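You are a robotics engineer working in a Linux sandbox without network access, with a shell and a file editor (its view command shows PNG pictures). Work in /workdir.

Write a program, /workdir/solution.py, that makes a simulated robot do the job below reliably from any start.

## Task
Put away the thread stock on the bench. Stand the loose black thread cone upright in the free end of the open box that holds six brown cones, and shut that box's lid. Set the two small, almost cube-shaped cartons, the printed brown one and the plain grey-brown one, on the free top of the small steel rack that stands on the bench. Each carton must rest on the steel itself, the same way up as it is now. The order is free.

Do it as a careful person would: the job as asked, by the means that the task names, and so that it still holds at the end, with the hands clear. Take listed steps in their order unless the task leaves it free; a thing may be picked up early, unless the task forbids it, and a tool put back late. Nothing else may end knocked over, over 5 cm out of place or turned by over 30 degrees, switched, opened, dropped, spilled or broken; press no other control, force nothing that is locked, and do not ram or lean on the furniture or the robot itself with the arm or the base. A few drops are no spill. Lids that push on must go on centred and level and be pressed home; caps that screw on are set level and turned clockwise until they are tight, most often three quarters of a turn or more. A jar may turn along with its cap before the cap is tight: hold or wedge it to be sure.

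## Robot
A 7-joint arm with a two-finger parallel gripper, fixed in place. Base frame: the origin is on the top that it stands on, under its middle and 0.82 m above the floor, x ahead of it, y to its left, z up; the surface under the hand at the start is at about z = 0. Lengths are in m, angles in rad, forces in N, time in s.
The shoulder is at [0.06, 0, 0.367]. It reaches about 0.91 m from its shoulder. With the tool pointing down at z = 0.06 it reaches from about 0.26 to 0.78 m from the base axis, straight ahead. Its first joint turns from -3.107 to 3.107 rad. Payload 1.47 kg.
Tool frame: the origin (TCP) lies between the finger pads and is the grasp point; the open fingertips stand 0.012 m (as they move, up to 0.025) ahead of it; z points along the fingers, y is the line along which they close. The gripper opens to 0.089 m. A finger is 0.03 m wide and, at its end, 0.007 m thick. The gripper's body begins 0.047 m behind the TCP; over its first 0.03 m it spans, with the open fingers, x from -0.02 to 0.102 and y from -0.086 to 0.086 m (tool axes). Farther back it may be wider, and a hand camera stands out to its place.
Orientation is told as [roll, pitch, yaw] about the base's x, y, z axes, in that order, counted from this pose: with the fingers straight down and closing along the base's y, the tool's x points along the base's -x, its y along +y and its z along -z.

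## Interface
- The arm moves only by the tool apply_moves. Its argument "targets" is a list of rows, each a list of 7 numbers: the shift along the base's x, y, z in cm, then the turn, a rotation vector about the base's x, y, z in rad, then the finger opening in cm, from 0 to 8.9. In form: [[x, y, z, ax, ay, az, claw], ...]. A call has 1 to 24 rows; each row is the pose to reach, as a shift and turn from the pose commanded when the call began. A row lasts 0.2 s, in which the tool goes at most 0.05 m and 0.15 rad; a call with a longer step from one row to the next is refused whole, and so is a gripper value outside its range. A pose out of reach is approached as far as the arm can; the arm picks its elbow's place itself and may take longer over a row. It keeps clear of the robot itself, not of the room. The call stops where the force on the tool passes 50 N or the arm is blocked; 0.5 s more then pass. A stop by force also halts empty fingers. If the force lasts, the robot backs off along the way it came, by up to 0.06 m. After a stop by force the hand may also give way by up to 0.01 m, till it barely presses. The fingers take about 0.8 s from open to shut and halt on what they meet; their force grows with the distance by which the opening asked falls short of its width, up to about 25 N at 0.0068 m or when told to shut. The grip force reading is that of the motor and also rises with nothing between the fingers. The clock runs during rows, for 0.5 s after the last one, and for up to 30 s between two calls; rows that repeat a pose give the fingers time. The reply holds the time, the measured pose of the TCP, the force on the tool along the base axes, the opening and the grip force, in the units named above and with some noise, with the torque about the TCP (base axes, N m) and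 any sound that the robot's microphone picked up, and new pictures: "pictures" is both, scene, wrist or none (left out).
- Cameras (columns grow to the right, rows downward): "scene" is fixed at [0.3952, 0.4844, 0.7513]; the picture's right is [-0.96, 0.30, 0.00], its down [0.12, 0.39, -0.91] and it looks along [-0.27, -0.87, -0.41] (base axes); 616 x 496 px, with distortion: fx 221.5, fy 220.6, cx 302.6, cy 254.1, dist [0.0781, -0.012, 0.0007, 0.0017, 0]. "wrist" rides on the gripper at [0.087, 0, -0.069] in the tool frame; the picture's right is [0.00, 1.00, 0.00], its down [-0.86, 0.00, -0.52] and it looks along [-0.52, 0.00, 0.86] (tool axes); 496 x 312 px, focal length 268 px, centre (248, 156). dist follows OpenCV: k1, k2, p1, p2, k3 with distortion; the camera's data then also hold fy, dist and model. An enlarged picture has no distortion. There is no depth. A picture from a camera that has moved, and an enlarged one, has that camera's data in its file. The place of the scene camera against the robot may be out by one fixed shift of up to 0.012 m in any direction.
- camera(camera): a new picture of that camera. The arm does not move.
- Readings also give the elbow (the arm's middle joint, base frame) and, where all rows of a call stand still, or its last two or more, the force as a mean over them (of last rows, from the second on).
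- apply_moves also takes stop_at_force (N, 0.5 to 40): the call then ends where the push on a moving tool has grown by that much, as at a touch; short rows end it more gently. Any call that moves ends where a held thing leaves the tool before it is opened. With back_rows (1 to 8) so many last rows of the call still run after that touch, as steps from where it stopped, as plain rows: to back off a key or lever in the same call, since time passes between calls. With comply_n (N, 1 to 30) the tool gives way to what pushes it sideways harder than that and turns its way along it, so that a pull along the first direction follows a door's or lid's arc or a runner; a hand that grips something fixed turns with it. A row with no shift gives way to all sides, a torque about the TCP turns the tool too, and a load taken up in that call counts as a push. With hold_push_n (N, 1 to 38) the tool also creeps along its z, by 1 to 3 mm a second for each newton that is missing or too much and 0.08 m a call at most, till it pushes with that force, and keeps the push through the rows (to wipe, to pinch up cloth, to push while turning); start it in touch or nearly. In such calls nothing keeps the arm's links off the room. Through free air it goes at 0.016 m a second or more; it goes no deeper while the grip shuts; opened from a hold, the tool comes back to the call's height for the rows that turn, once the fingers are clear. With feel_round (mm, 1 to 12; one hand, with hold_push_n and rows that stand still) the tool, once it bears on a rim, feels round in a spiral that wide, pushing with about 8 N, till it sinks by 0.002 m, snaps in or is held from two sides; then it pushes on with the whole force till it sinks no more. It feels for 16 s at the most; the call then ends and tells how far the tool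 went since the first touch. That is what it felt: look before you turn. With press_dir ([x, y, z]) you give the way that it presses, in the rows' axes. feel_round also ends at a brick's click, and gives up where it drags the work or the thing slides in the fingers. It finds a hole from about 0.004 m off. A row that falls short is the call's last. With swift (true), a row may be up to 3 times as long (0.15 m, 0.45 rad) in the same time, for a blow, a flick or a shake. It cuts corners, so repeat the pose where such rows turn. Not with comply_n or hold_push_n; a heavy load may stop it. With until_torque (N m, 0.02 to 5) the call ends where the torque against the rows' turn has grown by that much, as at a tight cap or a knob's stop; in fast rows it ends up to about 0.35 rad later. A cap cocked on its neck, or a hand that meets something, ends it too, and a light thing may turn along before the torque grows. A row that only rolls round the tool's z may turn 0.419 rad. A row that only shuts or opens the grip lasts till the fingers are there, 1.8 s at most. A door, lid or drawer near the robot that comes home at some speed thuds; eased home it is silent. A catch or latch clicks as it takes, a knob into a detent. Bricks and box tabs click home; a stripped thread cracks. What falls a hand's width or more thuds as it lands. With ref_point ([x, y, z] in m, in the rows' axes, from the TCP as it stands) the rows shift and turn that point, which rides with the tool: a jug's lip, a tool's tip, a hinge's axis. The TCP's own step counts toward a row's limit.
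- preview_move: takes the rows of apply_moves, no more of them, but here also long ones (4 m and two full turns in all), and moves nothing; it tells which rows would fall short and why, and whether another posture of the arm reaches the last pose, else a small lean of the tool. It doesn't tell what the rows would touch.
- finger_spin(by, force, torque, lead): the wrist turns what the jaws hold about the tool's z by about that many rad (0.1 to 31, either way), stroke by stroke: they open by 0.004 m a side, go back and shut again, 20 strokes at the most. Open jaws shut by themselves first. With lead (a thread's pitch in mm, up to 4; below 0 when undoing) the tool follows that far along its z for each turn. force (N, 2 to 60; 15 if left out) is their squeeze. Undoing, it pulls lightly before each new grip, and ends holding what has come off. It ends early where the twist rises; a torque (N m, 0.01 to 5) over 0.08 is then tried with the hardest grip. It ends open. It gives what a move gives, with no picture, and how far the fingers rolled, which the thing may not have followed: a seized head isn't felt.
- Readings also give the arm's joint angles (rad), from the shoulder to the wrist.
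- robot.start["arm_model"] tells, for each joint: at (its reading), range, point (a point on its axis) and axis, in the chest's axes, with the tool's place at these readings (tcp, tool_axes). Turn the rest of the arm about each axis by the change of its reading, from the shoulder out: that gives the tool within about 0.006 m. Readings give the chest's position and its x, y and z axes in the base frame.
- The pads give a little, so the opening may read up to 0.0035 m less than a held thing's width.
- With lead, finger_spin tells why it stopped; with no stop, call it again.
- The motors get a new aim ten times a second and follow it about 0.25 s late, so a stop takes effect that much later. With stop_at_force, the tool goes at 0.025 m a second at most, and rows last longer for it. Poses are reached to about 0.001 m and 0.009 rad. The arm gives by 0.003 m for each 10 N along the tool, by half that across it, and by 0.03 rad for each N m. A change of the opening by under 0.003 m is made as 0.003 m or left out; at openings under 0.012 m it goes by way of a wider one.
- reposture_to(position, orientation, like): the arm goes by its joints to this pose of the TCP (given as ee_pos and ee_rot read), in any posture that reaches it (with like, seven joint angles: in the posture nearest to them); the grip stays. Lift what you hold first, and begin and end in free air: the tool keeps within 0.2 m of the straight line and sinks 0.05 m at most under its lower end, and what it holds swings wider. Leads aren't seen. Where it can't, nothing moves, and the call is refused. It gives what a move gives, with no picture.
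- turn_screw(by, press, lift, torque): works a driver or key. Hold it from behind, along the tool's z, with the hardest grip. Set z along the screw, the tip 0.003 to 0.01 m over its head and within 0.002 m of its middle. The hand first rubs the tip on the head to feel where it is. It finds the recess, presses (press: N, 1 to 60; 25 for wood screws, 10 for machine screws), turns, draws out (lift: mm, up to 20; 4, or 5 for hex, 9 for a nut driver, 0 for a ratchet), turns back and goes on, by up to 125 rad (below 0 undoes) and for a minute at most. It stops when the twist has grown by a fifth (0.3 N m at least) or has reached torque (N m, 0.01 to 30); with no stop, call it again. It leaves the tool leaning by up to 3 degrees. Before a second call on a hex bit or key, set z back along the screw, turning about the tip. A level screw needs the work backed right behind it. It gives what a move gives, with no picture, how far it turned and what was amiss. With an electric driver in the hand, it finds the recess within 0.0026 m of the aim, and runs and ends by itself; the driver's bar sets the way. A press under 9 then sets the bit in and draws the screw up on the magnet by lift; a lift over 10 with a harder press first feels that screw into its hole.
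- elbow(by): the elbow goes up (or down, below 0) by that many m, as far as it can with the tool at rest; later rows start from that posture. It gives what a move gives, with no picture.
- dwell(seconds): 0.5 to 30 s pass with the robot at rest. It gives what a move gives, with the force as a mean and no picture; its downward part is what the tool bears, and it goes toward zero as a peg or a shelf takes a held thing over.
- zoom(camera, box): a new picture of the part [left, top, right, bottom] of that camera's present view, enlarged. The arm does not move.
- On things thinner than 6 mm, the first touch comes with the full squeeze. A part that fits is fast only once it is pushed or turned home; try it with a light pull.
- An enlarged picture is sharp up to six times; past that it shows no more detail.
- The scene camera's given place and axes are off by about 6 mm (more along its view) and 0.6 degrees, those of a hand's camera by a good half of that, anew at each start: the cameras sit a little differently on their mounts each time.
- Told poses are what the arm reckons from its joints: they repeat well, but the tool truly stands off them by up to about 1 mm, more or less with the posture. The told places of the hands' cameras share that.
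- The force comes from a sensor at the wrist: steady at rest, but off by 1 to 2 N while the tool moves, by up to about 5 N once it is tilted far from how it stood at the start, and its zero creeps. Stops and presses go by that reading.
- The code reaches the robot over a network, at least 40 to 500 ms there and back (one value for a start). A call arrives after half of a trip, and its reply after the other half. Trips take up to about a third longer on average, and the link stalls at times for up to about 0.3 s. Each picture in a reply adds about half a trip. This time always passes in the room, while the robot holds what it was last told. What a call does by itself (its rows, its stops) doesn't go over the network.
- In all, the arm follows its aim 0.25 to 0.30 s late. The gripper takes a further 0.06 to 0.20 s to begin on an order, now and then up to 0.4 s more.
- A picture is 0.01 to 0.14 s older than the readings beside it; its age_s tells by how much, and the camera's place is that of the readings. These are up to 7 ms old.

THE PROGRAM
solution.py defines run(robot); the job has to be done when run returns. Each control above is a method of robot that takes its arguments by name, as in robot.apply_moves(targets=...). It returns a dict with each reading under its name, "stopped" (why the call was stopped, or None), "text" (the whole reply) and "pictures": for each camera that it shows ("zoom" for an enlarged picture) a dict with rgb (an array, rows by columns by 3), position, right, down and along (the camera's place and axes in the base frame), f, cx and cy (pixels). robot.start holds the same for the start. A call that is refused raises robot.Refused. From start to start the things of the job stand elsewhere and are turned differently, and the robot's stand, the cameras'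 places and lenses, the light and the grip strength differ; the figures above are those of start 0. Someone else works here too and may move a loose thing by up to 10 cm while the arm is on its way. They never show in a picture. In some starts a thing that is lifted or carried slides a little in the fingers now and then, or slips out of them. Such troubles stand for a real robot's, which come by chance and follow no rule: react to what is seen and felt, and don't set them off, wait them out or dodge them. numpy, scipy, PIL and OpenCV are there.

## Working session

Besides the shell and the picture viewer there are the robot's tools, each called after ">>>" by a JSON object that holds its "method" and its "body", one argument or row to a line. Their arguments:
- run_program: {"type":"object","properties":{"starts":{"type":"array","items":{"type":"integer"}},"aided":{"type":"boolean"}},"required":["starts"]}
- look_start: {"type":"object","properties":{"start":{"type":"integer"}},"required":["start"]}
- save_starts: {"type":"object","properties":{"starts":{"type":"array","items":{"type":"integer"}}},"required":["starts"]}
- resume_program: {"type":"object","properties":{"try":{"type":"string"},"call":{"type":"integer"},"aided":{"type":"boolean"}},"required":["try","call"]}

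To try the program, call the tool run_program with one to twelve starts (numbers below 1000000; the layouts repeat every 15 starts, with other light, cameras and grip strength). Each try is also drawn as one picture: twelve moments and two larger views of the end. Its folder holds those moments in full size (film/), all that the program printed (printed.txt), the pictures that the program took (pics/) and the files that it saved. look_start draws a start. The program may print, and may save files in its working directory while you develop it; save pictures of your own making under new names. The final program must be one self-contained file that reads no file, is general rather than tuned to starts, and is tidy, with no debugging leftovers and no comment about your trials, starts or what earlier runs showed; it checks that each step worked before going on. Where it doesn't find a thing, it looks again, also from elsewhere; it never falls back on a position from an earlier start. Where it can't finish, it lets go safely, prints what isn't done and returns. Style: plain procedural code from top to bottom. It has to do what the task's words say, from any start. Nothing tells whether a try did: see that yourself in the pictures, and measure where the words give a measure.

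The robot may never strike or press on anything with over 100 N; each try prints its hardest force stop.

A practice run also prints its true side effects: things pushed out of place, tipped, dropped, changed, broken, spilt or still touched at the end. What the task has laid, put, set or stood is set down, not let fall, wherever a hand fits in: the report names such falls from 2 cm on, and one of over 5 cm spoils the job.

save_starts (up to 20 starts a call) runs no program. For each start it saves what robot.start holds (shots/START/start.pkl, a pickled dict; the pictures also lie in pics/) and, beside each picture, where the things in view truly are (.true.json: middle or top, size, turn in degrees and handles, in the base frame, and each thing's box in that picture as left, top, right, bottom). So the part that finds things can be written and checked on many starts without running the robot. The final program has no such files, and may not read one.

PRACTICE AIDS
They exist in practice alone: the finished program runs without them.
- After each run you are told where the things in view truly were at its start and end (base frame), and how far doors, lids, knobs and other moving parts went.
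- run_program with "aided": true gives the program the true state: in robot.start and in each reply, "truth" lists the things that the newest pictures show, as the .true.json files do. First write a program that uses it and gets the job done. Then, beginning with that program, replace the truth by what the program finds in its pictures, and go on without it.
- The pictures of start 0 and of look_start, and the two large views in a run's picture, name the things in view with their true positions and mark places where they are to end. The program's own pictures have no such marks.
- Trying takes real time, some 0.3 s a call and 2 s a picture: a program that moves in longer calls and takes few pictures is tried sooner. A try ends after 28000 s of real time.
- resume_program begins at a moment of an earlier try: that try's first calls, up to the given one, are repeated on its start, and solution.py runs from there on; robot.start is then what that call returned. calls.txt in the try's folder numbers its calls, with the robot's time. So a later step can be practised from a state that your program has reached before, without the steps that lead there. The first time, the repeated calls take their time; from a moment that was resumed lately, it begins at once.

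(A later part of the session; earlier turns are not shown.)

```bash
cd /workdir/dev; ls; wc -l p*.py; cat p1*.py
```

```text
build.sh
common.py
d1.py
d10.py
d11.py
d12.py
d2.py
d3.py
d4.py
d5.py
d6.py
d7.py
d8.py
d9.py
ed.py
ev.py
hand.py
k1.py
main.py
mont.py
motion.py
mount12.npy
mount2.npy
mount3.npy
mount7.npy
p1.py
p2.py
p3.py
p4.py
p5.py
s0.pkl
s11.pkl
s12.pkl
s14.pkl
s2.pkl
s3.pkl
s7.pkl
sl.py
t1.py
t2.py
t3.py
tail.py
vis0.py
vis1.py
vis2.py
  285 p1.py
  102 p2.py
  241 p3.py
  200 p4.py
  511 p5.py
 1339 total
"""Put away the thread stock: the black cone into its box, the lid shut, two cartons onto the rack.

The hand camera surveys the bench from many places.  Its pictures are laid over one another on
level planes, where only what truly lies at that height comes out sharp.  This gives a height map
and the places of the things.  Grasps and paths are chosen by their clearance in that map, and each
step is checked by touch and by a new look.
"""
from contextlib import suppress

import cv2
import numpy as np
from scipy import ndimage
from scipy.optimize import least_squares
from scipy.spatial.transform import Rotation, Slerp

# The robot (m).
SHOULDER = np.array([0.06, 0.0, 0.367])
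WRIST_BACK, WRIST_OFFSET = 0.247, 0.076       # from the TCP to the wrist: along the tool, across it
WRIST_RANGE = (0.14, 0.64)                    # comfortable distances from the shoulder to the wrist
PLATE_TOP, PLATE_SIZE = np.array([0.002, 0.043, 0.1]), (0.276, 0.348)   # the plate that carries the arm
CAMERA, CAMERA_TILT = np.array([0.087, 0.0, -0.069]), 0.54              # on the hand, tool frame
OPEN = 0.089
SWING_RADII = (0.32, 0.42)                    # wide swings keep within these distances from the arm's axis
EASY_ROLL = 2.6                               # rad, between the camera's side and the arm's bearing
BEARING_RANGE = (-2.1, 1.75)                  # rad, the part of the bench that may be searched

# The things (m).
CONE, LID = "black cone", "lid"
CONE_HEIGHT, CONE_RADIUS = 0.083, 0.0225
CONE_GRASP_HEIGHT, CONE_WIDTH = 0.068, 0.038
CONE_OPENING, LYING_OPENING = 0.053, 0.064
LYING_HEIGHT, LYING_TILT = 0.019, 1.675       # its middle and its axis (rad from upright) when it has fallen over
TUBE_RADIUS = 0.0076
BOX_SIZE, BOX_WALL, BOX_RIM, BOX_FLOOR = (0.26, 0.106), 0.004, 0.097, 0.003
BROWN_CONE_TOP, OTHER_CONE_TOP = 0.093, 0.107
LID_LENGTH = 0.105
RACK_FREE_SIZE, RACK_SHEET, RACK_LEG = (0.285, 0.194), 0.025, 0.024
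RACK_SLOTS = (-0.038, 0.084)                  # the cartons' places, from the middle toward the front
CARTON_GRASP_DEPTH = 0.025
SLIDE = 0.04                                  # a held thing may hang this much lower than it was taken
TOP_SAG = 0.004                               # a carton's top edges lie this much under its middle
CARTONS = {
    "printed brown carton": {"size": (0.11, 0.075), "height": 0.1, "outlines": ((0.109, 0.072), (0.096, 0.052)),
                             "redness": (-0.2, 0.4)},
    "plain grey carton": {"size": (0.11, 0.08), "height": 0.085, "outlines": ((0.106, 0.078),),
                          "redness": (-0.42, 0.0)},
}
THINGS = ("rack", "box", CONE, *CARTONS)

MARGINS = (0.03, 0.02, 0.014, 0.01, 0.006, 0.004, 0.002, 0.0)
ROOM = {"map": np.array([[0.002, 0.0, -1.0], [0.0, 0.002, -1.0]]), "shape": (1001, 1001), "cell": 0.002}
HOPELESS = -0.04                              # poses rated lower collide or are out of reach
TRIES, SURVEYS = 8, 4
UP = np.array([0.0, 0.0, 1.0])
FLIP = np.diag([1.0, -1.0, -1.0])
ZERO_ORIENTATION = np.diag([-1.0, 1.0, -1.0])


# ---------------------------------------------------------------- geometry

def wrap(angle):
    return (angle + np.pi) % (2 * np.pi) - np.pi


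def turn(vector):
    return Rotation.from_rotvec(vector).as_matrix()


def level(angle):
    """The level unit vector with this heading."""
    return np.array([np.cos(angle), np.sin(angle), 0.0])


def heading_of(vector):
    return np.arctan2(vector[1], vector[0])


def at_height(point, z):
    return np.array([point[0], point[1], z])


def apart(a, b):
    """The distance between two points, seen from above."""
    return np.hypot(a[0] - b[0], a[1] - b[1])


def corners(middle, angle, size):
    along, across = level(angle) * size[0] / 2, level(angle + np.pi / 2) * size[1] / 2
    return np.array([middle + i * along + j * across for i, j in ((-1, -1), (1, -1), (1, 1), (-1, 1))])


def within(thing, size, point):
    """Whether a point lies over a rectangle of this size about the thing's top."""
    return bool((abs(turn(-UP * thing["angle"]) @ (point - thing["top"]))[:2] < np.array(size) / 2).all())


def hand_axes(heading, lean=0.0):
    """Tool axes with the camera toward the heading and the hand leaning that way by lean."""
    return turn(UP * heading) @ turn([0.0, lean, 0.0]) @ FLIP


def fingertip_reach(opening):
    return 0.025 - 0.013 * (opening / OPEN) ** 3


def finger_blocks(opening):
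    """The fingers and their links as blocks (low corner, high corner) in the tool frame."""
    tip, half = fingertip_reach(opening), opening / 2
    parts = ((0.016, 0.007, 0.0, 0.04), (0.012, 0.014, 0.01, 0.04), (0.016, 0.02, 0.036, 0.06),
             (0.009, 0.034, 0.053, 0.08), (0.009, 0.051 - 0.008 * (opening / OPEN) ** 3, 0.066, 0.1))
    return [((-wide, min(side * half, side * (half + thick)), tip - far),
             (wide, max(side * half, side * (half + thick)), tip - near))
            for side in (-1, 1) for wide, thick, near, far in parts]


def block_points(low, high, step):
    """Points on the faces of a block."""
    ticks = [np.linspace(a, b, int(np.ceil((b - a) / step)) + 1) for a, b in zip(low, high)]
    points = np.stack(np.meshgrid(*ticks), -1).reshape(-1, 3)
    return points[(np.isclose(points, low) | np.isclose(points, high)).any(1)]


def hand_points(opening):
    """Points on the outside of the hand, its camera and the wrist, in the tool frame."""
    body = (((-0.024, -0.05, -0.09), (0.024, 0.05, -0.053)), ((-0.038, -0.048, -0.16), (0.038, 0.048, -0.085)),
            ((-0.057, -0.018, -0.127), (-0.03, 0.018, -0.085)), ((0.03, -0.005, -0.13), (0.075, 0.005, -0.085)),
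            ((0.07, -0.018, -0.11), (0.11, 0.018, -0.06)), ((-0.05, -0.055, -0.3), (0.05, 0.055, -0.15)))
    return np.vstack([block_points(*block, 0.008) for block in finger_blocks(opening)]
                     + [block_points(*block, 0.014) for block in body])


# ---------------------------------------------------------------- pictures

def set_mount(view, mount):
    """Correct a view's told camera place by the mount's error (shift, turn; camera axes)."""
    view["axes"] = turn(mount[3:]) @ view["told_axes"]
    view["place"] = view["told_place"] + view["told_axes"].T @ mount[:3]


def project(view, points):
    rays = (points - view["place"]) @ view["axes"].T @ view["lens"].T
    return rays[..., :2] / np.maximum(rays[..., 2:], 1e-3)


def make_view(picture, mount, hiding):
    """A picture as log brightness and two colour channels, with the parts hidden by the hand masked."""
    log = np.log(picture["rgb"].astype(np.float32) + 12)
    mix = np.float32([[1 / 3, 1, -1], [1 / 3, 0, 2], [1 / 3, -1, -1]])
    view = {"colour": log @ mix, "told_place": np.array(picture["position"], float),
            "told_axes": Rotation.from_matrix([picture[k] for k in ("right", "down", "along")]).as_matrix(),
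            "lens": np.array([[picture["f"], 0, picture["cx"] - 0.5], [0, picture["f"], picture["cy"] - 0.5], [0, 0, 1]])}
    set_mount(view, mount)
    free = np.ones(log.shape[:2], np.uint8)
    for points in hiding:
        cv2.fillConvexPoly(free, cv2.convexHull(project(view, points).clip(-2000, 2000).astype(np.int32)), 0)
    depth = cv2.distanceTransform(np.pad(free, 1), cv2.DIST_L2, 3)[1:-1, 1:-1]
    view["weight"] = np.clip((depth - 3) / 14, 0, 1) ** 2
    return view


def make_grid(middle, half_size, cell, angle=0.0):
    """A level raster; "map" takes (column, row, 1) to (x, y)."""
    shape = tuple(2 * int(np.ceil(half / cell)) + 1 for half in np.broadcast_to(half_size, 2))
    steps = turn(UP * angle)[:2, :2] * cell
    origin = np.asarray(middle)[:2] - steps @ (np.array(shape) - 1) / 2
    return {"map": np.column_stack([steps, origin]), "shape": shape, "cell": cell}


def grid_point(grid, column, row, z):
    return np.append(grid["map"] @ [column, row, 1], z)


def grid_cells(grid, points):
    return (np.asarray(points)[..., :2] - grid["map"][:, 2]) @ np.linalg.inv(grid["map"][:, :2]).T


def homography(view, grid, z):
    rays = np.vstack([grid["map"], [0, 0, z]]) - np.outer(view["place"], [0, 0, 1])
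    return view["lens"] @ view["axes"] @ rays


def lay_flat(view, image, grid, z):
    """The view's image as it would lie on the level plane at height z."""
    return cv2.warpPerspective(image, homography(view, grid, z), grid["shape"],
                               flags=cv2.INTER_LINEAR | cv2.WARP_INVERSE_MAP)


def overlay(views, grid, z):
    """The mean of the views on a level plane, and how many of them saw each cell."""
    total = sum(lay_flat(view, np.dstack([view["colour"] * view["weight"][..., None], view["weight"]]), grid, z)
                for view in views)
    return total[..., :3] / (total[..., 3:] + 1e-6), total[..., 3]


def blur(image, sigma):
    return cv2.GaussianBlur(image, (0, 0), sigma)


def texture(view):
    """The view's fine detail at an even contrast, and as a fourth channel where it is valid."""
    if "texture" not in view:
        valid = (view["weight"] > 0.1).astype(np.float32)[..., None]
        detail = blur(view["colour"], 1.0)
        detail = (detail - blur(detail * valid, 4) / (blur(valid, 4)[..., None] + 1e-3)) * valid
        detail /= np.sqrt(blur((detail ** 2).sum(2), 3) + 0.012 ** 2)[..., None]
        view["texture"] = np.dstack([detail, valid])
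    return view["texture"]


def agreement(views, grid, z, window):
    """How well the views agree about each cell if it lies at height z (1 is perfect)."""
    total = np.zeros(grid["shape"][::-1] + (4,), np.float32)
    squares = np.zeros_like(total)
    for view in views:
        layer = lay_flat(view, texture(view), grid, z)
        cv2.accumulate(layer, total)
        cv2.accumulateSquare(layer, squares)
    channels = np.float32([1, 1, 1, 0])
    own = squares @ channels
    shared = (total * total) @ channels - own
    return cv2.blur(shared, window) / (cv2.blur(own * np.maximum(total[..., 3] - 1, 0), window) + 0.15 * len(views))


def bench_matches(views, grid):
    """Patches of the bench top found in two views: (view, view, pixels, pixels) for each pair."""
    flats = [np.clip(lay_flat(view, texture(view)[..., 0].copy(), grid, 0) * 50 + 128, 0, 255).astype(np.uint8)
             for view in views]
    masks = [cv2.erode(np.uint8(lay_flat(view, view["weight"], grid, 0) > 0.1), np.ones((25, 25))) for view in views]
    matches = []
    for i in range(len(views)):
        for j in range(i):
            shared = masks[i] & masks[j]
            here = cv2.goodFeaturesToTrack(flats[i], 100, 0.02, 12, mask=shared, blockSize=9) if shared.sum() > 15000 else None
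            if here is None:
                continue
            there, found, _ = cv2.calcOpticalFlowPyrLK(flats[i], flats[j], here, None, winSize=(25, 25), maxLevel=1)
            good = [k for k in np.flatnonzero(found[:, 0] & (np.linalg.norm(here - there, axis=2)[:, 0] < 10))
                    if cv2.matchTemplate(cv2.getRectSubPix(flats[i], (25, 25), tuple(here[k, 0])),
                                         cv2.getRectSubPix(flats[j], (25, 25), tuple(there[k, 0])),
                                         cv2.TM_CCOEFF_NORMED)[0, 0] > 0.7]
            if good:
                matches.append((views[i], views[j],
                                cv2.perspectiveTransform(here[good].astype(float), homography(views[i], grid, 0))[:, 0],
                                cv2.perspectiveTransform(there[good].astype(float), homography(views[j], grid, 0))[:, 0]))
    return matches


def on_bench(view, pixels):
    rays = np.column_stack([pixels, np.ones(len(pixels))]) @ np.linalg.inv(view["lens"]).T @ view["axes"]
    return view["place"][:2] - rays[:, :2] * view["place"][2] / rays[:, 2:]


def covered_grid(views, cell):
    """A raster over what the views show within the arm's reach."""
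    places = np.array([view["place"][:2] for view in views])
    low = np.maximum(places.min(0) - 0.45, SHOULDER[:2] - 0.9)
    high = np.minimum(places.max(0) + 0.45, SHOULDER[:2] + 0.9)
    return make_grid((low + high) / 2, (high - low) / 2, cell)


def calibrate(views, mount):
    """The error of the camera's mount that makes the views agree about the bench top."""
    matches = bench_matches(views, covered_grid(views, 0.002))

    def misfit(guess):
        for view in views:
            set_mount(view, guess)
        gaps = [(on_bench(a, here) - on_bench(b, there)).ravel() / 0.001 for a, b, here, there in matches]
        return np.concatenate(gaps + [guess / np.repeat([0.005, 0.007], 3)])

    mount = least_squares(misfit, mount, loss="cauchy", f_scale=0.7, x_scale=0.003).x
    misfit(mount)
    return mount


def measure_heights(views):
    """A height map of the bench, with the views' agreement as its trust."""
    grid = covered_grid(views, 0.004)
    height = np.zeros(grid["shape"][::-1], np.float32)
    trust = np.zeros_like(height)
    for z in np.arange(0.0, 0.4, 0.005):
        score = agreement(views, grid, z, (5, 5))
        height[score > trust] = z
        trust = np.maximum(trust, score)
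    return {"grid": grid, "height": height, "trust": trust}
```

```bash
cd /workdir/dev; cat p2*.py p3*.py
```

```text
# ---------------------------------------------------------------- finding things

def peaks(score, spacing, floor, count):
    """(column, row, value) of the strongest local maxima."""
    rows, columns = np.nonzero((score >= ndimage.maximum_filter(score, spacing)) & (score > floor))
    found = []
    for k in np.argsort(-score[rows, columns]):
        if len(found) < count and all(np.hypot(columns[k] - c, rows[k] - r) > spacing / 2 for c, r, _ in found):
            found.append((columns[k], rows[k], float(score[rows[k], columns[k]])))
    return found


def fit_rectangle(views, near, angles, outlines, reach, cell):
    """The place and angle at which these concentric outlines best meet edges at near's height."""
    grid = make_grid(near, reach * 1.42 + np.hypot(*outlines[0]) / 2 + 0.01, cell)
    colour, seen = overlay(views, grid, near[2])
    colour = blur(colour, max(0.001 / cell, 0.6))
    valid = cv2.erode(np.float32(seen > 0.05), np.ones((3, 3)), iterations=int(np.ceil(0.003 / cell)))
    slopes = [cv2.Sobel(colour, -1, 1 - k, k) / (8 * cell) * 0.005 * valid[..., None] for k in (0, 1)]
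    best = {"score": -1.0}
    for angle in angles:
        local = make_grid(near, np.array(outlines[0]) / 2 + reach + 0.004, cell, angle)
        to_grid = np.column_stack([turn(UP * angle)[:2, :2], grid_cells(grid, local["map"][:, 2])])
        middle, window = (np.array(local["shape"]) - 1) / 2, (2 * int(reach / cell) + 1,) * 2
        halves = []
        for axis in (0, 1):
            normal = level(angle + axis * np.pi / 2)
            slope = cv2.warpAffine(np.dstack([slopes[0] * float(normal[0]) + slopes[1] * float(normal[1]), valid]),
                                   to_grid, local["shape"], flags=cv2.INTER_LINEAR | cv2.WARP_INVERSE_MAP)
            for size in outlines:
                run_length = 2 * int(size[1 - axis] * 0.22 / cell) + 1
                mean = cv2.blur(slope, (1, run_length) if axis == 0 else (run_length, 1))
                step = np.linalg.norm(mean[..., :3], axis=2) / np.maximum(mean[..., 3], 0.5)
                strength = step / (step + 0.2)
                for side in (-0.5, 0.5):
                    for half in (-0.24, 0.24):
                        shift = np.array([side, half] if axis == 0 else [half, side]) * size / cell
                        halves.append(cv2.getRectSubPix(strength, window, tuple(middle + shift)))
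        _, score, _, spot = cv2.minMaxLoc(np.mean(halves, 0))
        if score > best["score"]:
            column, row = middle + spot - (np.array(window) - 1) / 2
            best = {"score": score, "top": grid_point(local, column, row, near[2]), "angle": angle}
    return best


def find_rectangle(views, near, outlines, reach, angle=None, spread=np.pi / 2):
    """A rough fit within reach and spread, then a fine one."""
    angles = (angle or 0.0) + np.arange(-spread, spread + 1e-6, np.radians(3))
    rough = fit_rectangle(views, near, angles, outlines, reach, 0.0015)
    return fit_rectangle(views, rough["top"], rough["angle"] + np.radians(np.arange(-3, 3.1, 0.5)), outlines, 0.003, 0.0005)


def mean_colour(views, top, angle, size):
    colour, seen = overlay(views, make_grid(top, np.array(size) / 2, 0.002, angle), top[2])
    return np.median(colour[seen > 0.05], 0) if (seen > 0.05).any() else np.zeros(3)


def share_at(heights, z, tolerance):
    """For each cell of the height map, 1 if it is trusted to lie at height z."""
    return np.float32((abs(heights["height"] - z) < tolerance) & (heights["trust"] > 0.3))


def mean_inside(grid, image, top, angle, size):
    inside = np.zeros(image.shape, np.uint8)
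    cv2.fillConvexPoly(inside, grid_cells(grid, corners(top, angle, size)).round().astype(np.int32), 1)
    return float(image[inside > 0].mean()) if inside.any() else 0.0


def find_tubes(views, grid, z, dark_thread):
    """The open tops of cone tubes at height z: a light ring round a dark hole, and how clear each is."""
    colour, seen = overlay(views, grid, z)
    light = blur(colour[..., 0], max(0.001 / grid["cell"], 0.5))

    def circle(radius):
        shifts = [level(angle)[:2] * radius / grid["cell"] for angle in np.arange(12) * np.pi / 6]
        return np.array([cv2.warpAffine(light, np.column_stack([np.eye(2), shift]), grid["shape"]) for shift in shifts])

    ring = circle(TUBE_RADIUS)
    score = ring.min(0) - blur(colour[..., 0], 0.002 / grid["cell"])
    if dark_thread:
        score = np.minimum(score, 2 * (ring.mean(0) - np.sort(circle(0.0135), 0)[:8].mean(0)))
    spacing = 2 * int(0.012 / grid["cell"]) + 1
    score *= cv2.erode(np.float32(seen > 0.05), np.ones((spacing, spacing)))
    return [(grid_point(grid, column, row, z), value) for column, row, value in peaks(score, spacing, 0.2, 20)]


def line_strength(views, start, end):
    """How clearly the views show an edge along this line (0 to 1)."""
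    strengths = []
    for view in views:
        pixels = project(view, np.linspace(start, end, 40)[4:-4])
        run = pixels[-1] - pixels[0]
        normal = np.array([-run[1], run[0]]) / (np.linalg.norm(run) + 1e-9)
        sides = np.float32([pixels - 1.5 * normal, pixels + 1.5 * normal])
        valid = cv2.remap(view["weight"], sides, None, cv2.INTER_LINEAR).min(0) > 0.05
        if valid.sum() >= 12 and np.linalg.norm(run) > 12:
            colours = cv2.remap(view["colour"], sides, None, cv2.INTER_LINEAR)
            step = np.linalg.norm((colours[1] - colours[0])[valid].mean(0))
            strengths.append(step / (step + 0.2))
    return np.mean(strengths) if strengths else 0.0


def surface_height(views, top, angle, size, span):
    """The height within span of top's at which the views agree best about this patch, and how well."""
    grid = make_grid(top, np.array(size) / 2, 0.002, angle)
    levels = top[2] + np.arange(-span, span + 1e-6, 0.001)
    scores = [agreement(views, grid, z, (5, 5)).mean() for z in levels]
    return levels[np.argmax(scores)], max(scores)


def sharpness(views, point):
    """How well the views agree that something small lies at this point."""
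    return agreement(views, make_grid(point, 0.008, 0.002), point[2], (5, 5)).mean()


def box_outlines():
    return BOX_SIZE, tuple(np.array(BOX_SIZE) - 2 * BOX_WALL)


def hinge_of(box):
    return box["top"] - box["front"] * BOX_SIZE[1] / 2


def on_lid(box, angle, distance):
    """The point on the lid's middle line, this far from the hinge, when it stands open by this angle."""
    return hinge_of(box) + (box["front"] * np.cos(angle) + UP * np.sin(angle)) * distance


def lid_strength(views, box, angle):
    """How clearly the views show the outline of a lid that stands open by this angle."""
    along = np.cross(UP, box["front"]) * BOX_SIZE[0] / 2
    hinge, edge = hinge_of(box), on_lid(box, angle, LID_LENGTH)
    return np.mean([line_strength(views, a, b) for a, b in
                    ((hinge - along, edge - along), (hinge + along, edge + along), (edge - along, edge + along))])


def find_box(views):
    """The open box: a tight group of cone tubes, the rim round them, and the lid on one long side."""
    found = [(top, value) for top, value in find_tubes(views, covered_grid(views, 0.0015), BROWN_CONE_TOP, True)
             if sharpness(views, top) > 0.3]
    groups = [[tube for tube in found if apart(tube[0], (a + b) / 2) < 0.063] for a, _ in found for b, _ in found]
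    group = max(groups, key=lambda members: sum(value for _, value in members), default=[])
    if len(group) < 5:
        return None
    tubes = np.array([point for point, _ in group])
    long_way = heading_of(np.linalg.svd(tubes - tubes.mean(0))[2][0])
    box = find_rectangle(views, at_height(tubes.mean(0), BOX_RIM), box_outlines(), 0.065, long_way, 0.5)
    along = level(box["angle"])
    box["free_way"] = along * np.sign((box["top"] - tubes.mean(0)) @ along)
    first_cone = ((tubes - box["top"]) @ box["free_way"]).max()
    box["free_span"] = (first_cone + CONE_RADIUS, BOX_SIZE[0] / 2 - BOX_WALL)
    lids = [{"front": side * np.cross(UP, along), "lid": angle}
            for side in (-1, 1) for angle in np.radians(np.arange(70, 135, 1.5))]
    return box | max(lids, key=lambda lid: lid_strength(views, box | lid, lid["lid"]))


def in_free_end(box, point):
    return within(box, BOX_SIZE, point) and (point - box["top"]) @ box["free_way"] > box["free_span"][0] + 0.01


def bench_colour(views, heights):
    colour, _ = overlay(views, heights["grid"], 0.0)
    return np.median(colour[share_at(heights, 0.0, 0.003) > 0], 0)


def bare_spots(heights):
    """Places where the bench top is plainly seen to be free."""
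    bare = cv2.blur(share_at(heights, 0.0, 0.007), (25, 25))[::12, ::12]
    return [grid_point(heights["grid"], 12 * column, 12 * row, 0.0) for row, column in np.argwhere(bare > 0.6)]


def find_cone(views, scene):
    """The loose black cone: a tube at its height, not among the brown ones, over a body darker than the bench."""
    box, found = scene["box"], []
    for top, value in find_tubes(views, covered_grid(views, 0.0015), CONE_HEIGHT, True):
        if box and within(box, np.array(BOX_SIZE) + 0.03, top):
            if not in_free_end(box, top):
                continue
            top = top + UP * BOX_FLOOR
        darkness = scene["bench"][0] - mean_colour(views, at_height(top, 0.02), 0.0, (0.02, 0.02))[0]
        score = value * sharpness(views, top)
        if darkness > 0.3 and score > 0.2:
            found.append({"top": top, "score": score})
    return max(found, key=lambda cone: cone["score"], default=None)


def find_lying_cone(views, scene, near):
    """The black cone on its side near a place: a dark tapered body between the light ends of its tube."""
    grid = make_grid(near, 0.24, 0.0015)
    colour, seen = overlay(views, grid, LYING_HEIGHT)
    light = np.where(seen > 0.05, np.clip(colour[..., 0] - scene["bench"][0], -0.8, 0.5), 0).astype(np.float32)
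    offsets = np.dstack(np.meshgrid(*[np.arange(-42, 43) * grid["cell"]] * 2))
    best = {"score": 0.72}
    for angle in np.radians(np.arange(0, 360, 4)):
        along, across = offsets @ level(angle)[:2], abs(offsets @ level(angle + np.pi / 2)[:2])
        body = (abs(along + 0.001) < 0.033) & (across < 0.019 - 0.1 * along)
        tube = ((abs(along - 0.037) < 0.005) & (across < 0.009)) | ((abs(along + 0.038) < 0.004) & (across < 0.021))
        fit = cv2.matchTemplate(light, np.float32(0.6 * tube - body), cv2.TM_CCOEFF_NORMED,
                                mask=np.float32((abs(along) < 0.05) & (across < 0.033)))
        dark = cv2.matchTemplate(light, np.float32(body / body.sum()), cv2.TM_CCORR) < -0.3
        _, score, _, (column, row) = cv2.minMaxLoc(np.where(dark & np.isfinite(fit), fit, 0))
        if score > best["score"]:
            best = {"score": score, "top": grid_point(grid, column + 42, row + 42, 2 * LYING_HEIGHT), "angle": angle}
    return best if "top" in best else None


def find_other_cones(views, scene):
    """The tops of the taller cones near the black one that are not yet known; they are too slim for the height map."""
    known = [scene[CONE]["top"]] + scene["other cones"]
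    return [top for top, value in find_tubes(views, make_grid(known[0], 0.22, 0.0015), OTHER_CONE_TOP, False)
            if value > 0.4 and min(apart(top, other) for other in known) > 0.03
            and not (scene["box"] and within(scene["box"], BOX_SIZE, top))]


def find_carton(views, heights, scene, name):
    """An upright carton on the bench or on a known thing: a lone level top of its size, height and colour."""
    grid, kind, found = heights["grid"], CARTONS[name], []
    bench = np.zeros_like(heights["height"])
    supports = raise_blocks(grid, bench, known_blocks(scene, name))
    for base in (bench, np.where(supports > 0, supports, np.inf)):
        share = share_at(heights, base + kind["height"] - TOP_SAG / 2, 0.009)
        lone = cv2.blur(share, (19, 19)) - 0.7 * cv2.blur(share, (51, 51))
        for column, row, _ in peaks(lone * np.isfinite(base), 19, 0.3, 8):
            near = grid_point(grid, column, row, base[row, column] + kind["height"] - TOP_SAG)
            if abs(near[2] - supports[row, column]) < 0.025:
                continue
            carton = find_rectangle(views, near, kind["outlines"], 0.03)
            filled = mean_inside(grid, share, carton["top"], carton["angle"], kind["size"])
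            around = mean_inside(grid, share, carton["top"], carton["angle"], np.array(kind["size"]) + 0.08)
            light, redness, _ = mean_colour(views, carton["top"], carton["angle"], (0.08, 0.045)) - scene["bench"]
            if filled > 0.6 and filled - around > 0.3 and kind["redness"][0] < redness < kind["redness"][1] and light > -0.6:
                found.append(carton | {"score": carton["score"] + filled - around})
    return max(found, key=lambda carton: carton["score"], default=None)


def find_rack(views, heights):
    """The rack's free top: the largest level patch well above the bench, and its edges."""
    grid = heights["grid"]
    _, z, (column, row) = max((patch.max(), z, cv2.minMaxLoc(patch)[3]) for z in np.arange(0.16, 0.34, 0.005)
                              for patch in [blur(share_at(heights, z, 0.004), 14)])
    near = grid_point(grid, column, row, z)
    near[2], _ = surface_height(views, near, 0.0, (0.1, 0.1), 0.008)
    rack = find_rectangle(views, near, (RACK_FREE_SIZE,), 0.055)
    if mean_inside(grid, share_at(heights, near[2], 0.008), rack["top"], rack["angle"], RACK_FREE_SIZE) < 0.45:
        return None
    depth, width = RACK_FREE_SIZE
    rack["front"] = level(rack["angle"]) * np.sign((SHOULDER - rack["top"]) @ level(rack["angle"]))
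    raised = np.float32((heights["height"] > near[2] - 0.01) & (heights["trust"] > 0.3))
    open_way = min((side * np.cross(UP, rack["front"]) for side in (-1, 1)), key=lambda way: mean_inside(
        grid, raised, rack["top"] + way * (width / 2 + 0.06), rack["angle"], (depth * 0.7, 0.07)))
    for out, along in ((open_way * width / 2, rack["front"] * depth / 2), (rack["front"] * depth / 2, open_way * width / 2)):
        rack["top"] = max((rack["top"] + out / np.linalg.norm(out) * shift for shift in np.arange(-0.02, 0.02, 0.001)),
                          key=lambda top: line_strength(views, top + out - along, top + out + along))
    return rack | {"open_way": open_way}


# ---------------------------------------------------------------- clearance

def known_blocks(scene, without):
    """(middle of the top, angle, size) of everything whose shape is known."""
    blocks = [(PLATE_TOP, 0.0, PLATE_SIZE)]
    blocks += [(at_height(SHOULDER, 0.45), angle, (0.13, 0.06)) for angle in np.arange(4) * np.pi / 4]
    cones = scene["other cones"] + ([scene[CONE]["top"]] if scene[CONE] and without != CONE else [])
    blocks += [(top, angle, (0.044, 0.02)) for top in cones for angle in np.arange(4) * np.pi / 4]
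    blocks += [(scene[name]["top"] + UP * TOP_SAG, scene[name]["angle"], kind["size"])
               for name, kind in CARTONS.items() if scene[name] and name != without]
    rack, box = scene["rack"], scene["box"]
    if rack:
        blocks.append((rack["top"], rack["angle"], np.array(RACK_FREE_SIZE) + 0.016))
        corner = rack["top"] + rack["front"] * (RACK_FREE_SIZE[0] - RACK_LEG) / 2 + rack["open_way"] * (RACK_FREE_SIZE[1] - RACK_LEG) / 2
        blocks.append((corner - UP * RACK_SHEET, rack["angle"], (RACK_LEG + 0.012,) * 2))
        for beyond, width in ((0.07, 0.14), (0.25, 0.22)):
            stock = rack["top"] - rack["open_way"] * (RACK_FREE_SIZE[1] / 2 + beyond) + UP * 0.1
            blocks.append((stock, rack["angle"], (RACK_FREE_SIZE[0], width)))
        wall = rack["top"] - rack["front"] * (RACK_FREE_SIZE[0] / 2 + 0.1)
        blocks.append((at_height(wall, 1.5), rack["angle"], (0.2, 2.0)))
    if box and box["lid"] < 0.1:
        blocks.append((box["top"], box["angle"], BOX_SIZE))
    elif box:
        (length, width), (taken, _) = BOX_SIZE, box["free_span"]
        for side in (-1, 1):
            blocks.append((box["top"] + side * box["front"] * (width - BOX_WALL) / 2, box["angle"], (length, BOX_WALL)))
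        blocks.append((box["top"] + box["free_way"] * (length - BOX_WALL) / 2, box["angle"], (BOX_WALL, width)))
        blocks.append((box["top"] + box["free_way"] * (taken - length / 2) / 2, box["angle"], (taken + length / 2, width)))
        for share in np.linspace(0.1, 1.0, 10):
            blocks.append((on_lid(box, box["lid"], share * LID_LENGTH), box["angle"], (length, 0.006)))
    return blocks


def paint(grid, field, top, angle, size, combine):
    """Within a rectangle, replace the field by combine(field)."""
    inside = np.zeros(field.shape, np.uint8)
    outline = grid_cells(grid, corners(top, angle, size))
    cv2.fillConvexPoly(inside, (outline * 16).round().astype(np.int32), 1, shift=4)
    field[inside > 0] = combine(field[inside > 0])


def raise_blocks(grid, field, blocks):
    """A copy of a field of heights with these blocks standing in it."""
    field = field.copy()
    for top, angle, size in blocks:
        paint(grid, field, top, angle, size, lambda old: np.maximum(old, top[2]))
    return field


def clutter_heights(scene, heights):
    """The height map without its specks and without the things whose shape is known."""
    grid = heights["grid"]
    field = cv2.medianBlur(np.where(heights["trust"] > 0.33, heights["height"], 0).astype(np.float32), 5)
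    for top, angle, size in known_blocks(scene, None):
        paint(grid, field, top, angle, np.array(size) + 0.05, lambda old: np.where(old < top[2] + 0.015, 0, old))
    paint(grid, field, PLATE_TOP, 0.0, np.array(PLATE_SIZE) + 0.02, lambda old: 0)
    if scene["box"]:
        paint(grid, field, scene["box"]["top"], scene["box"]["angle"], np.array(BOX_SIZE) + 0.02, lambda old: 0)
    field = cv2.morphologyEx(field, cv2.MORPH_OPEN, np.ones((5, 5)))
    field = cv2.erode(cv2.morphologyEx(field, cv2.MORPH_CLOSE, np.ones((9, 9))), np.ones((3, 3)))
    to_coarse = np.column_stack([np.eye(2) * ROOM["cell"] / grid["cell"], grid_cells(grid, ROOM["map"][:, 2])])
    return cv2.warpAffine(field, to_coarse, ROOM["shape"], flags=cv2.INTER_NEAREST | cv2.WARP_INVERSE_MAP)


def obstacles(scene, without=None):
    """For each margin, widest first: the heights of all that is in the way, and the gap under the rack's top."""
    rack, blocks = scene["rack"], known_blocks(scene, without)
    ceiling = rack["top"][2] - RACK_SHEET if rack else 0.0
    lower = [block for block in blocks
             if not (rack and block[0][2] > ceiling + 0.01 and within(rack, np.add(RACK_FREE_SIZE, (0, 0.28)), block[0]))]
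    tops, floors = (raise_blocks(ROOM, scene["clutter"], some) for some in (blocks, lower))
    discs = [cv2.getStructuringElement(cv2.MORPH_ELLIPSE, (2 * round(m / ROOM["cell"]) + 1,) * 2) for m in MARGINS]
    return [(margin, cv2.dilate(tops, disc) + margin, cv2.dilate(floors, disc) + margin, ceiling - margin)
            for disc, margin in zip(discs, MARGINS)]


def clearance(fields, points, pose):
    """The widest margin that these points of the tool frame keep in a pose; below 0 if they collide."""
    points = pose[0] + points @ pose[1].T
    columns, rows = grid_cells(ROOM, points).round().astype(int).clip(0, ROOM["shape"][0] - 1).T
    z = points[:, 2]
    for margin, tops, floors, ceiling in fields:
        if ((z > tops[rows, columns]) | ((z > floors[rows, columns]) & (z < ceiling))).all():
            return margin
    return -0.01
```

```bash
cd /workdir/dev; cat p4.py
```

```text
# ---------------------------------------------------------------- moving

class Setback(Exception):
    """A step did not go as expected, so the bench has to be looked at anew."""


def bearing(point):
    return heading_of(point - SHOULDER)


def shifted(pose, shift):
    return pose[0] + shift, pose[1]


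def backed(pose, distance):
    """The pose drawn back along the fingers."""
    return shifted(pose, -pose[1][:, 2] * distance)


def overreach(pose, spare=0.0):
    """By how much a pose puts the wrist too near to the shoulder or too far from it."""
    wrist = backed(pose, WRIST_BACK)[0] - SHOULDER
    along = wrist @ pose[1][:, 2]
    distance = np.hypot(along, np.sqrt(max(wrist @ wrist - along ** 2, 0.0)) - WRIST_OFFSET)
    return max(0.0, WRIST_RANGE[0] + spare - distance, distance - WRIST_RANGE[1] + spare)


def into_reach(pose):
    """The pose, moved toward the arm's axis or away from it as far as needed to be reached."""
    step = level(bearing(pose[0])) * (0.004 if apart(pose[0], SHOULDER) < 0.35 else -0.004)
    return next((moved for moved in (shifted(pose, step * k) for k in range(100)) if not overreach(moved)), pose)


def to_polar(pose, roll_near=0.0):
    """Radius, bearing, height, tilt (two parts) and roll of a pose, as seen from the arm's axis."""
    local = turn(-UP * bearing(pose[0])) @ pose[1] @ FLIP
    side = np.cross(UP, local[:, 2])
    tilt = side * np.arctan2(np.linalg.norm(side), local[2, 2]) / max(np.linalg.norm(side), 1e-9)
    roll = roll_near + wrap(heading_of(turn(-tilt) @ local[:, 0]) - roll_near)
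    return np.array([apart(pose[0], SHOULDER), bearing(pose[0]), pose[0][2], tilt[0], tilt[1], roll])


def from_polar(polar):
    radius, angle, z, tilt_x, tilt_y, roll = polar
    return (at_height(SHOULDER, z) + radius * level(angle),
            turn(UP * angle) @ turn([tilt_x, tilt_y, 0.0]) @ turn(UP * roll) @ FLIP)


def record(job, reply):
    job["reading"] = reply
    job["pose"] = np.array(reply["ee_pos"]), Rotation.from_euler("xyz", reply["ee_rot"]).as_matrix() @ ZERO_ORIENTATION
    return reply


def at_pose(job, pose):
    return np.linalg.norm(pose[0] - job["pose"][0]) < 0.004 and np.linalg.norm(pose[1] - job["pose"][1]) < 0.03


def send(job, poses, **options):
    """One call that passes through these poses."""
    position, axes = job["pose"]
    rows = [[*((point - position) * 100), *Rotation.from_matrix(turned @ axes.T).as_rotvec(), job["opening"] * 100]
            for point, turned in poses]
    return record(job, job["robot"].apply_moves(targets=np.array(rows).tolist(), **options))


def paced(path, speed):
    """The path cut into rows of 0.2 s, with a soft start and end."""
    points = np.array([point for point, _ in path])
    turns = Rotation.from_matrix([axes for _, axes in path])
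    times = np.cumsum(np.append(0, 1e-6 + np.maximum(np.linalg.norm(np.diff(points, axis=0), axis=1) / speed,
                                                     (turns[1:] * turns[:-1].inv()).magnitude() / 0.6)))
    shares = np.concatenate([[0.35], np.ones(int(np.ceil(times[-1] / 0.2))), [0.35]])
    ticks = np.minimum(np.cumsum(shares) / shares.sum() * times[-1], times[-1])
    return list(zip(np.column_stack([np.interp(ticks, times, column) for column in points.T]),
                    Slerp(times, turns)(ticks).as_matrix()))


def follow(job, path, speed, **options):
    """Go along a path; returns why the arm was stopped, or None."""
    poses = paced([job["pose"]] + path, speed)
    while poses:
        rows, poses = poses[:22], poses[22:]
        for _ in range(2):
            stopped = send(job, rows, **options)["stopped"]
            check_grip(job)
            gap = np.linalg.norm(job["pose"][0] - rows[-1][0])
            if stopped or gap > 0.03:
                return stopped or "the arm fell short"
            if gap < 0.005:
                break
            rows = paced([job["pose"], rows[-1]], max(speed, 0.02))
        else:
            return "the arm fell short"
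    return None


def move(job, path, speed, **options):
    """Go along a path that should be free."""
    stopped = follow(job, path, speed, **options)
    if stopped:
        raise Setback(stopped)


def feel_down(job, z, force):
    """Go straight down to height z at most; returns whether something was met."""
    return bool(follow(job, [(at_height(job["pose"][0], z), job["pose"][1])], 0.015, stop_at_force=force))


def set_opening(job, opening):
    if abs(opening - job["opening"]) > 1e-4:
        job["opening"] = opening
        send(job, [job["pose"]] * 2)


def check_grip(job):
    """Notice when the thing in the hand is gone."""
    held, reading = job["held"], job["reading"]
    if held and (reading["grip_force"] < 3 or reading["grip_width"] < held["least width"]):
        job["held"], job["last seen"][held["name"]] = None, job["pose"][0]
        raise Setback(f"the {held['name']} is not between the fingers")


def twisted(job):
    return abs(job["reading"]["joint angles"][2]) > 0.2


def untwist(job):
    """Bring the elbow back over the line to the hand; rows let it wander toward the joints' ends."""
    position, axes = job["pose"]
    orientation = Rotation.from_matrix(axes @ ZERO_ORIENTATION).as_euler("xyz")
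    with suppress(job["robot"].Refused):
        for _ in range(4):
            joints = np.array(job["reading"]["joint angles"])
            if twisted(job):
                joints[[0, 2]] += np.clip(1.4 * joints[2], -0.5, 0.5) * np.array([1, -1])
                record(job, job["robot"].reposture_to(position=position.tolist(), orientation=orientation.tolist(),
                                                      like=joints.clip(-3.0, 3.0).tolist()))
                check_grip(job)


def legs_at(start, end, z):
    """The way between two polar poses that crosses over at height z: rise, draw in, swing, reach out, sink."""
    first, last = (np.where(np.arange(6) == 2, np.maximum(polar, z), polar) for polar in (start, end))
    swings = int(np.ceil(abs(end[1] - start[1]) / 0.6))
    stations = [first, last]
    if swings > 1:
        inner = [np.append(np.clip(polar[0], *SWING_RADII), polar[1:]) for polar in stations]
        stations = [first, *np.linspace(*inner, swings + 1), last]
    stations = [start, *stations, end]
    return [[into_reach(from_polar(polar)) for polar in np.linspace(a, b, 16)] for a, b in zip(stations, stations[1:])]


def route(job, goal):
    """The legs of the lowest way to a pose that leaves enough room, each with its clearance."""
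    start, end = to_polar(job["pose"], -job["reading"]["joint angles"][6]), to_polar(goal)
    fields = obstacles(job["scene"], job["held"] and job["held"]["name"])
    points = np.vstack([hand_points(job["opening"])] + ([job["held"]["points"]] if job["held"] else []))
    ways = []
    for z in np.arange(min(start[2], end[2], 0.59), 0.6, 0.02):
        legs = legs_at(start, end, z)
        lack = max(min(0.014, clearance(fields, points, shifted(pose, UP * 0.6))) - clearance(fields, points, pose)
                   for leg in legs[1:-1] for pose in leg)
        ways.append((lack, legs))
        if lack <= 0:
            break
    legs = min(ways, key=lambda way: way[0])[1]
    legs[-1].append(goal)
    return [(leg, min(clearance(fields, points, pose) for pose in leg)) for leg in legs]


def travel(job, goal):
    """Go to a pose round the arm's axis, by touch where room is short, in small steps while the arm is twisted."""
    legs = route(job, goal)
    if any(room < 0 for _, room in legs[1:-1]):
        raise Setback("there is no clear way")
    for number, (leg, room) in enumerate(legs):
        crossing = 0 < number < len(legs) - 1
        while leg and not at_pose(job, leg[-1]):
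            if crossing:
                untwist(job)
            count = 4 if crossing and twisted(job) else len(leg)
            if room < 0.01:
                move(job, leg[:count], 0.025, stop_at_force=8)
            else:
                move(job, leg[:count], 0.13 if job["held"] else 0.2)
            leg = leg[count:]
        if number == len(legs) - 2:
            untwist(job)


def look(job):
    """A view from the hand camera, once the arm stands still."""
    picture = send(job, [job["pose"]], pictures="wrist")["pictures"]["wrist"]
    position, axes = job["pose"]
    hiding = [block_points(*block, 1.0) for block in finger_blocks(job["reading"]["grip_width"])]
    hiding += [job["held"]["points"]] if job["held"] else []
    return make_view(picture, job["mount"], [position + points @ axes.T for points in hiding])
```

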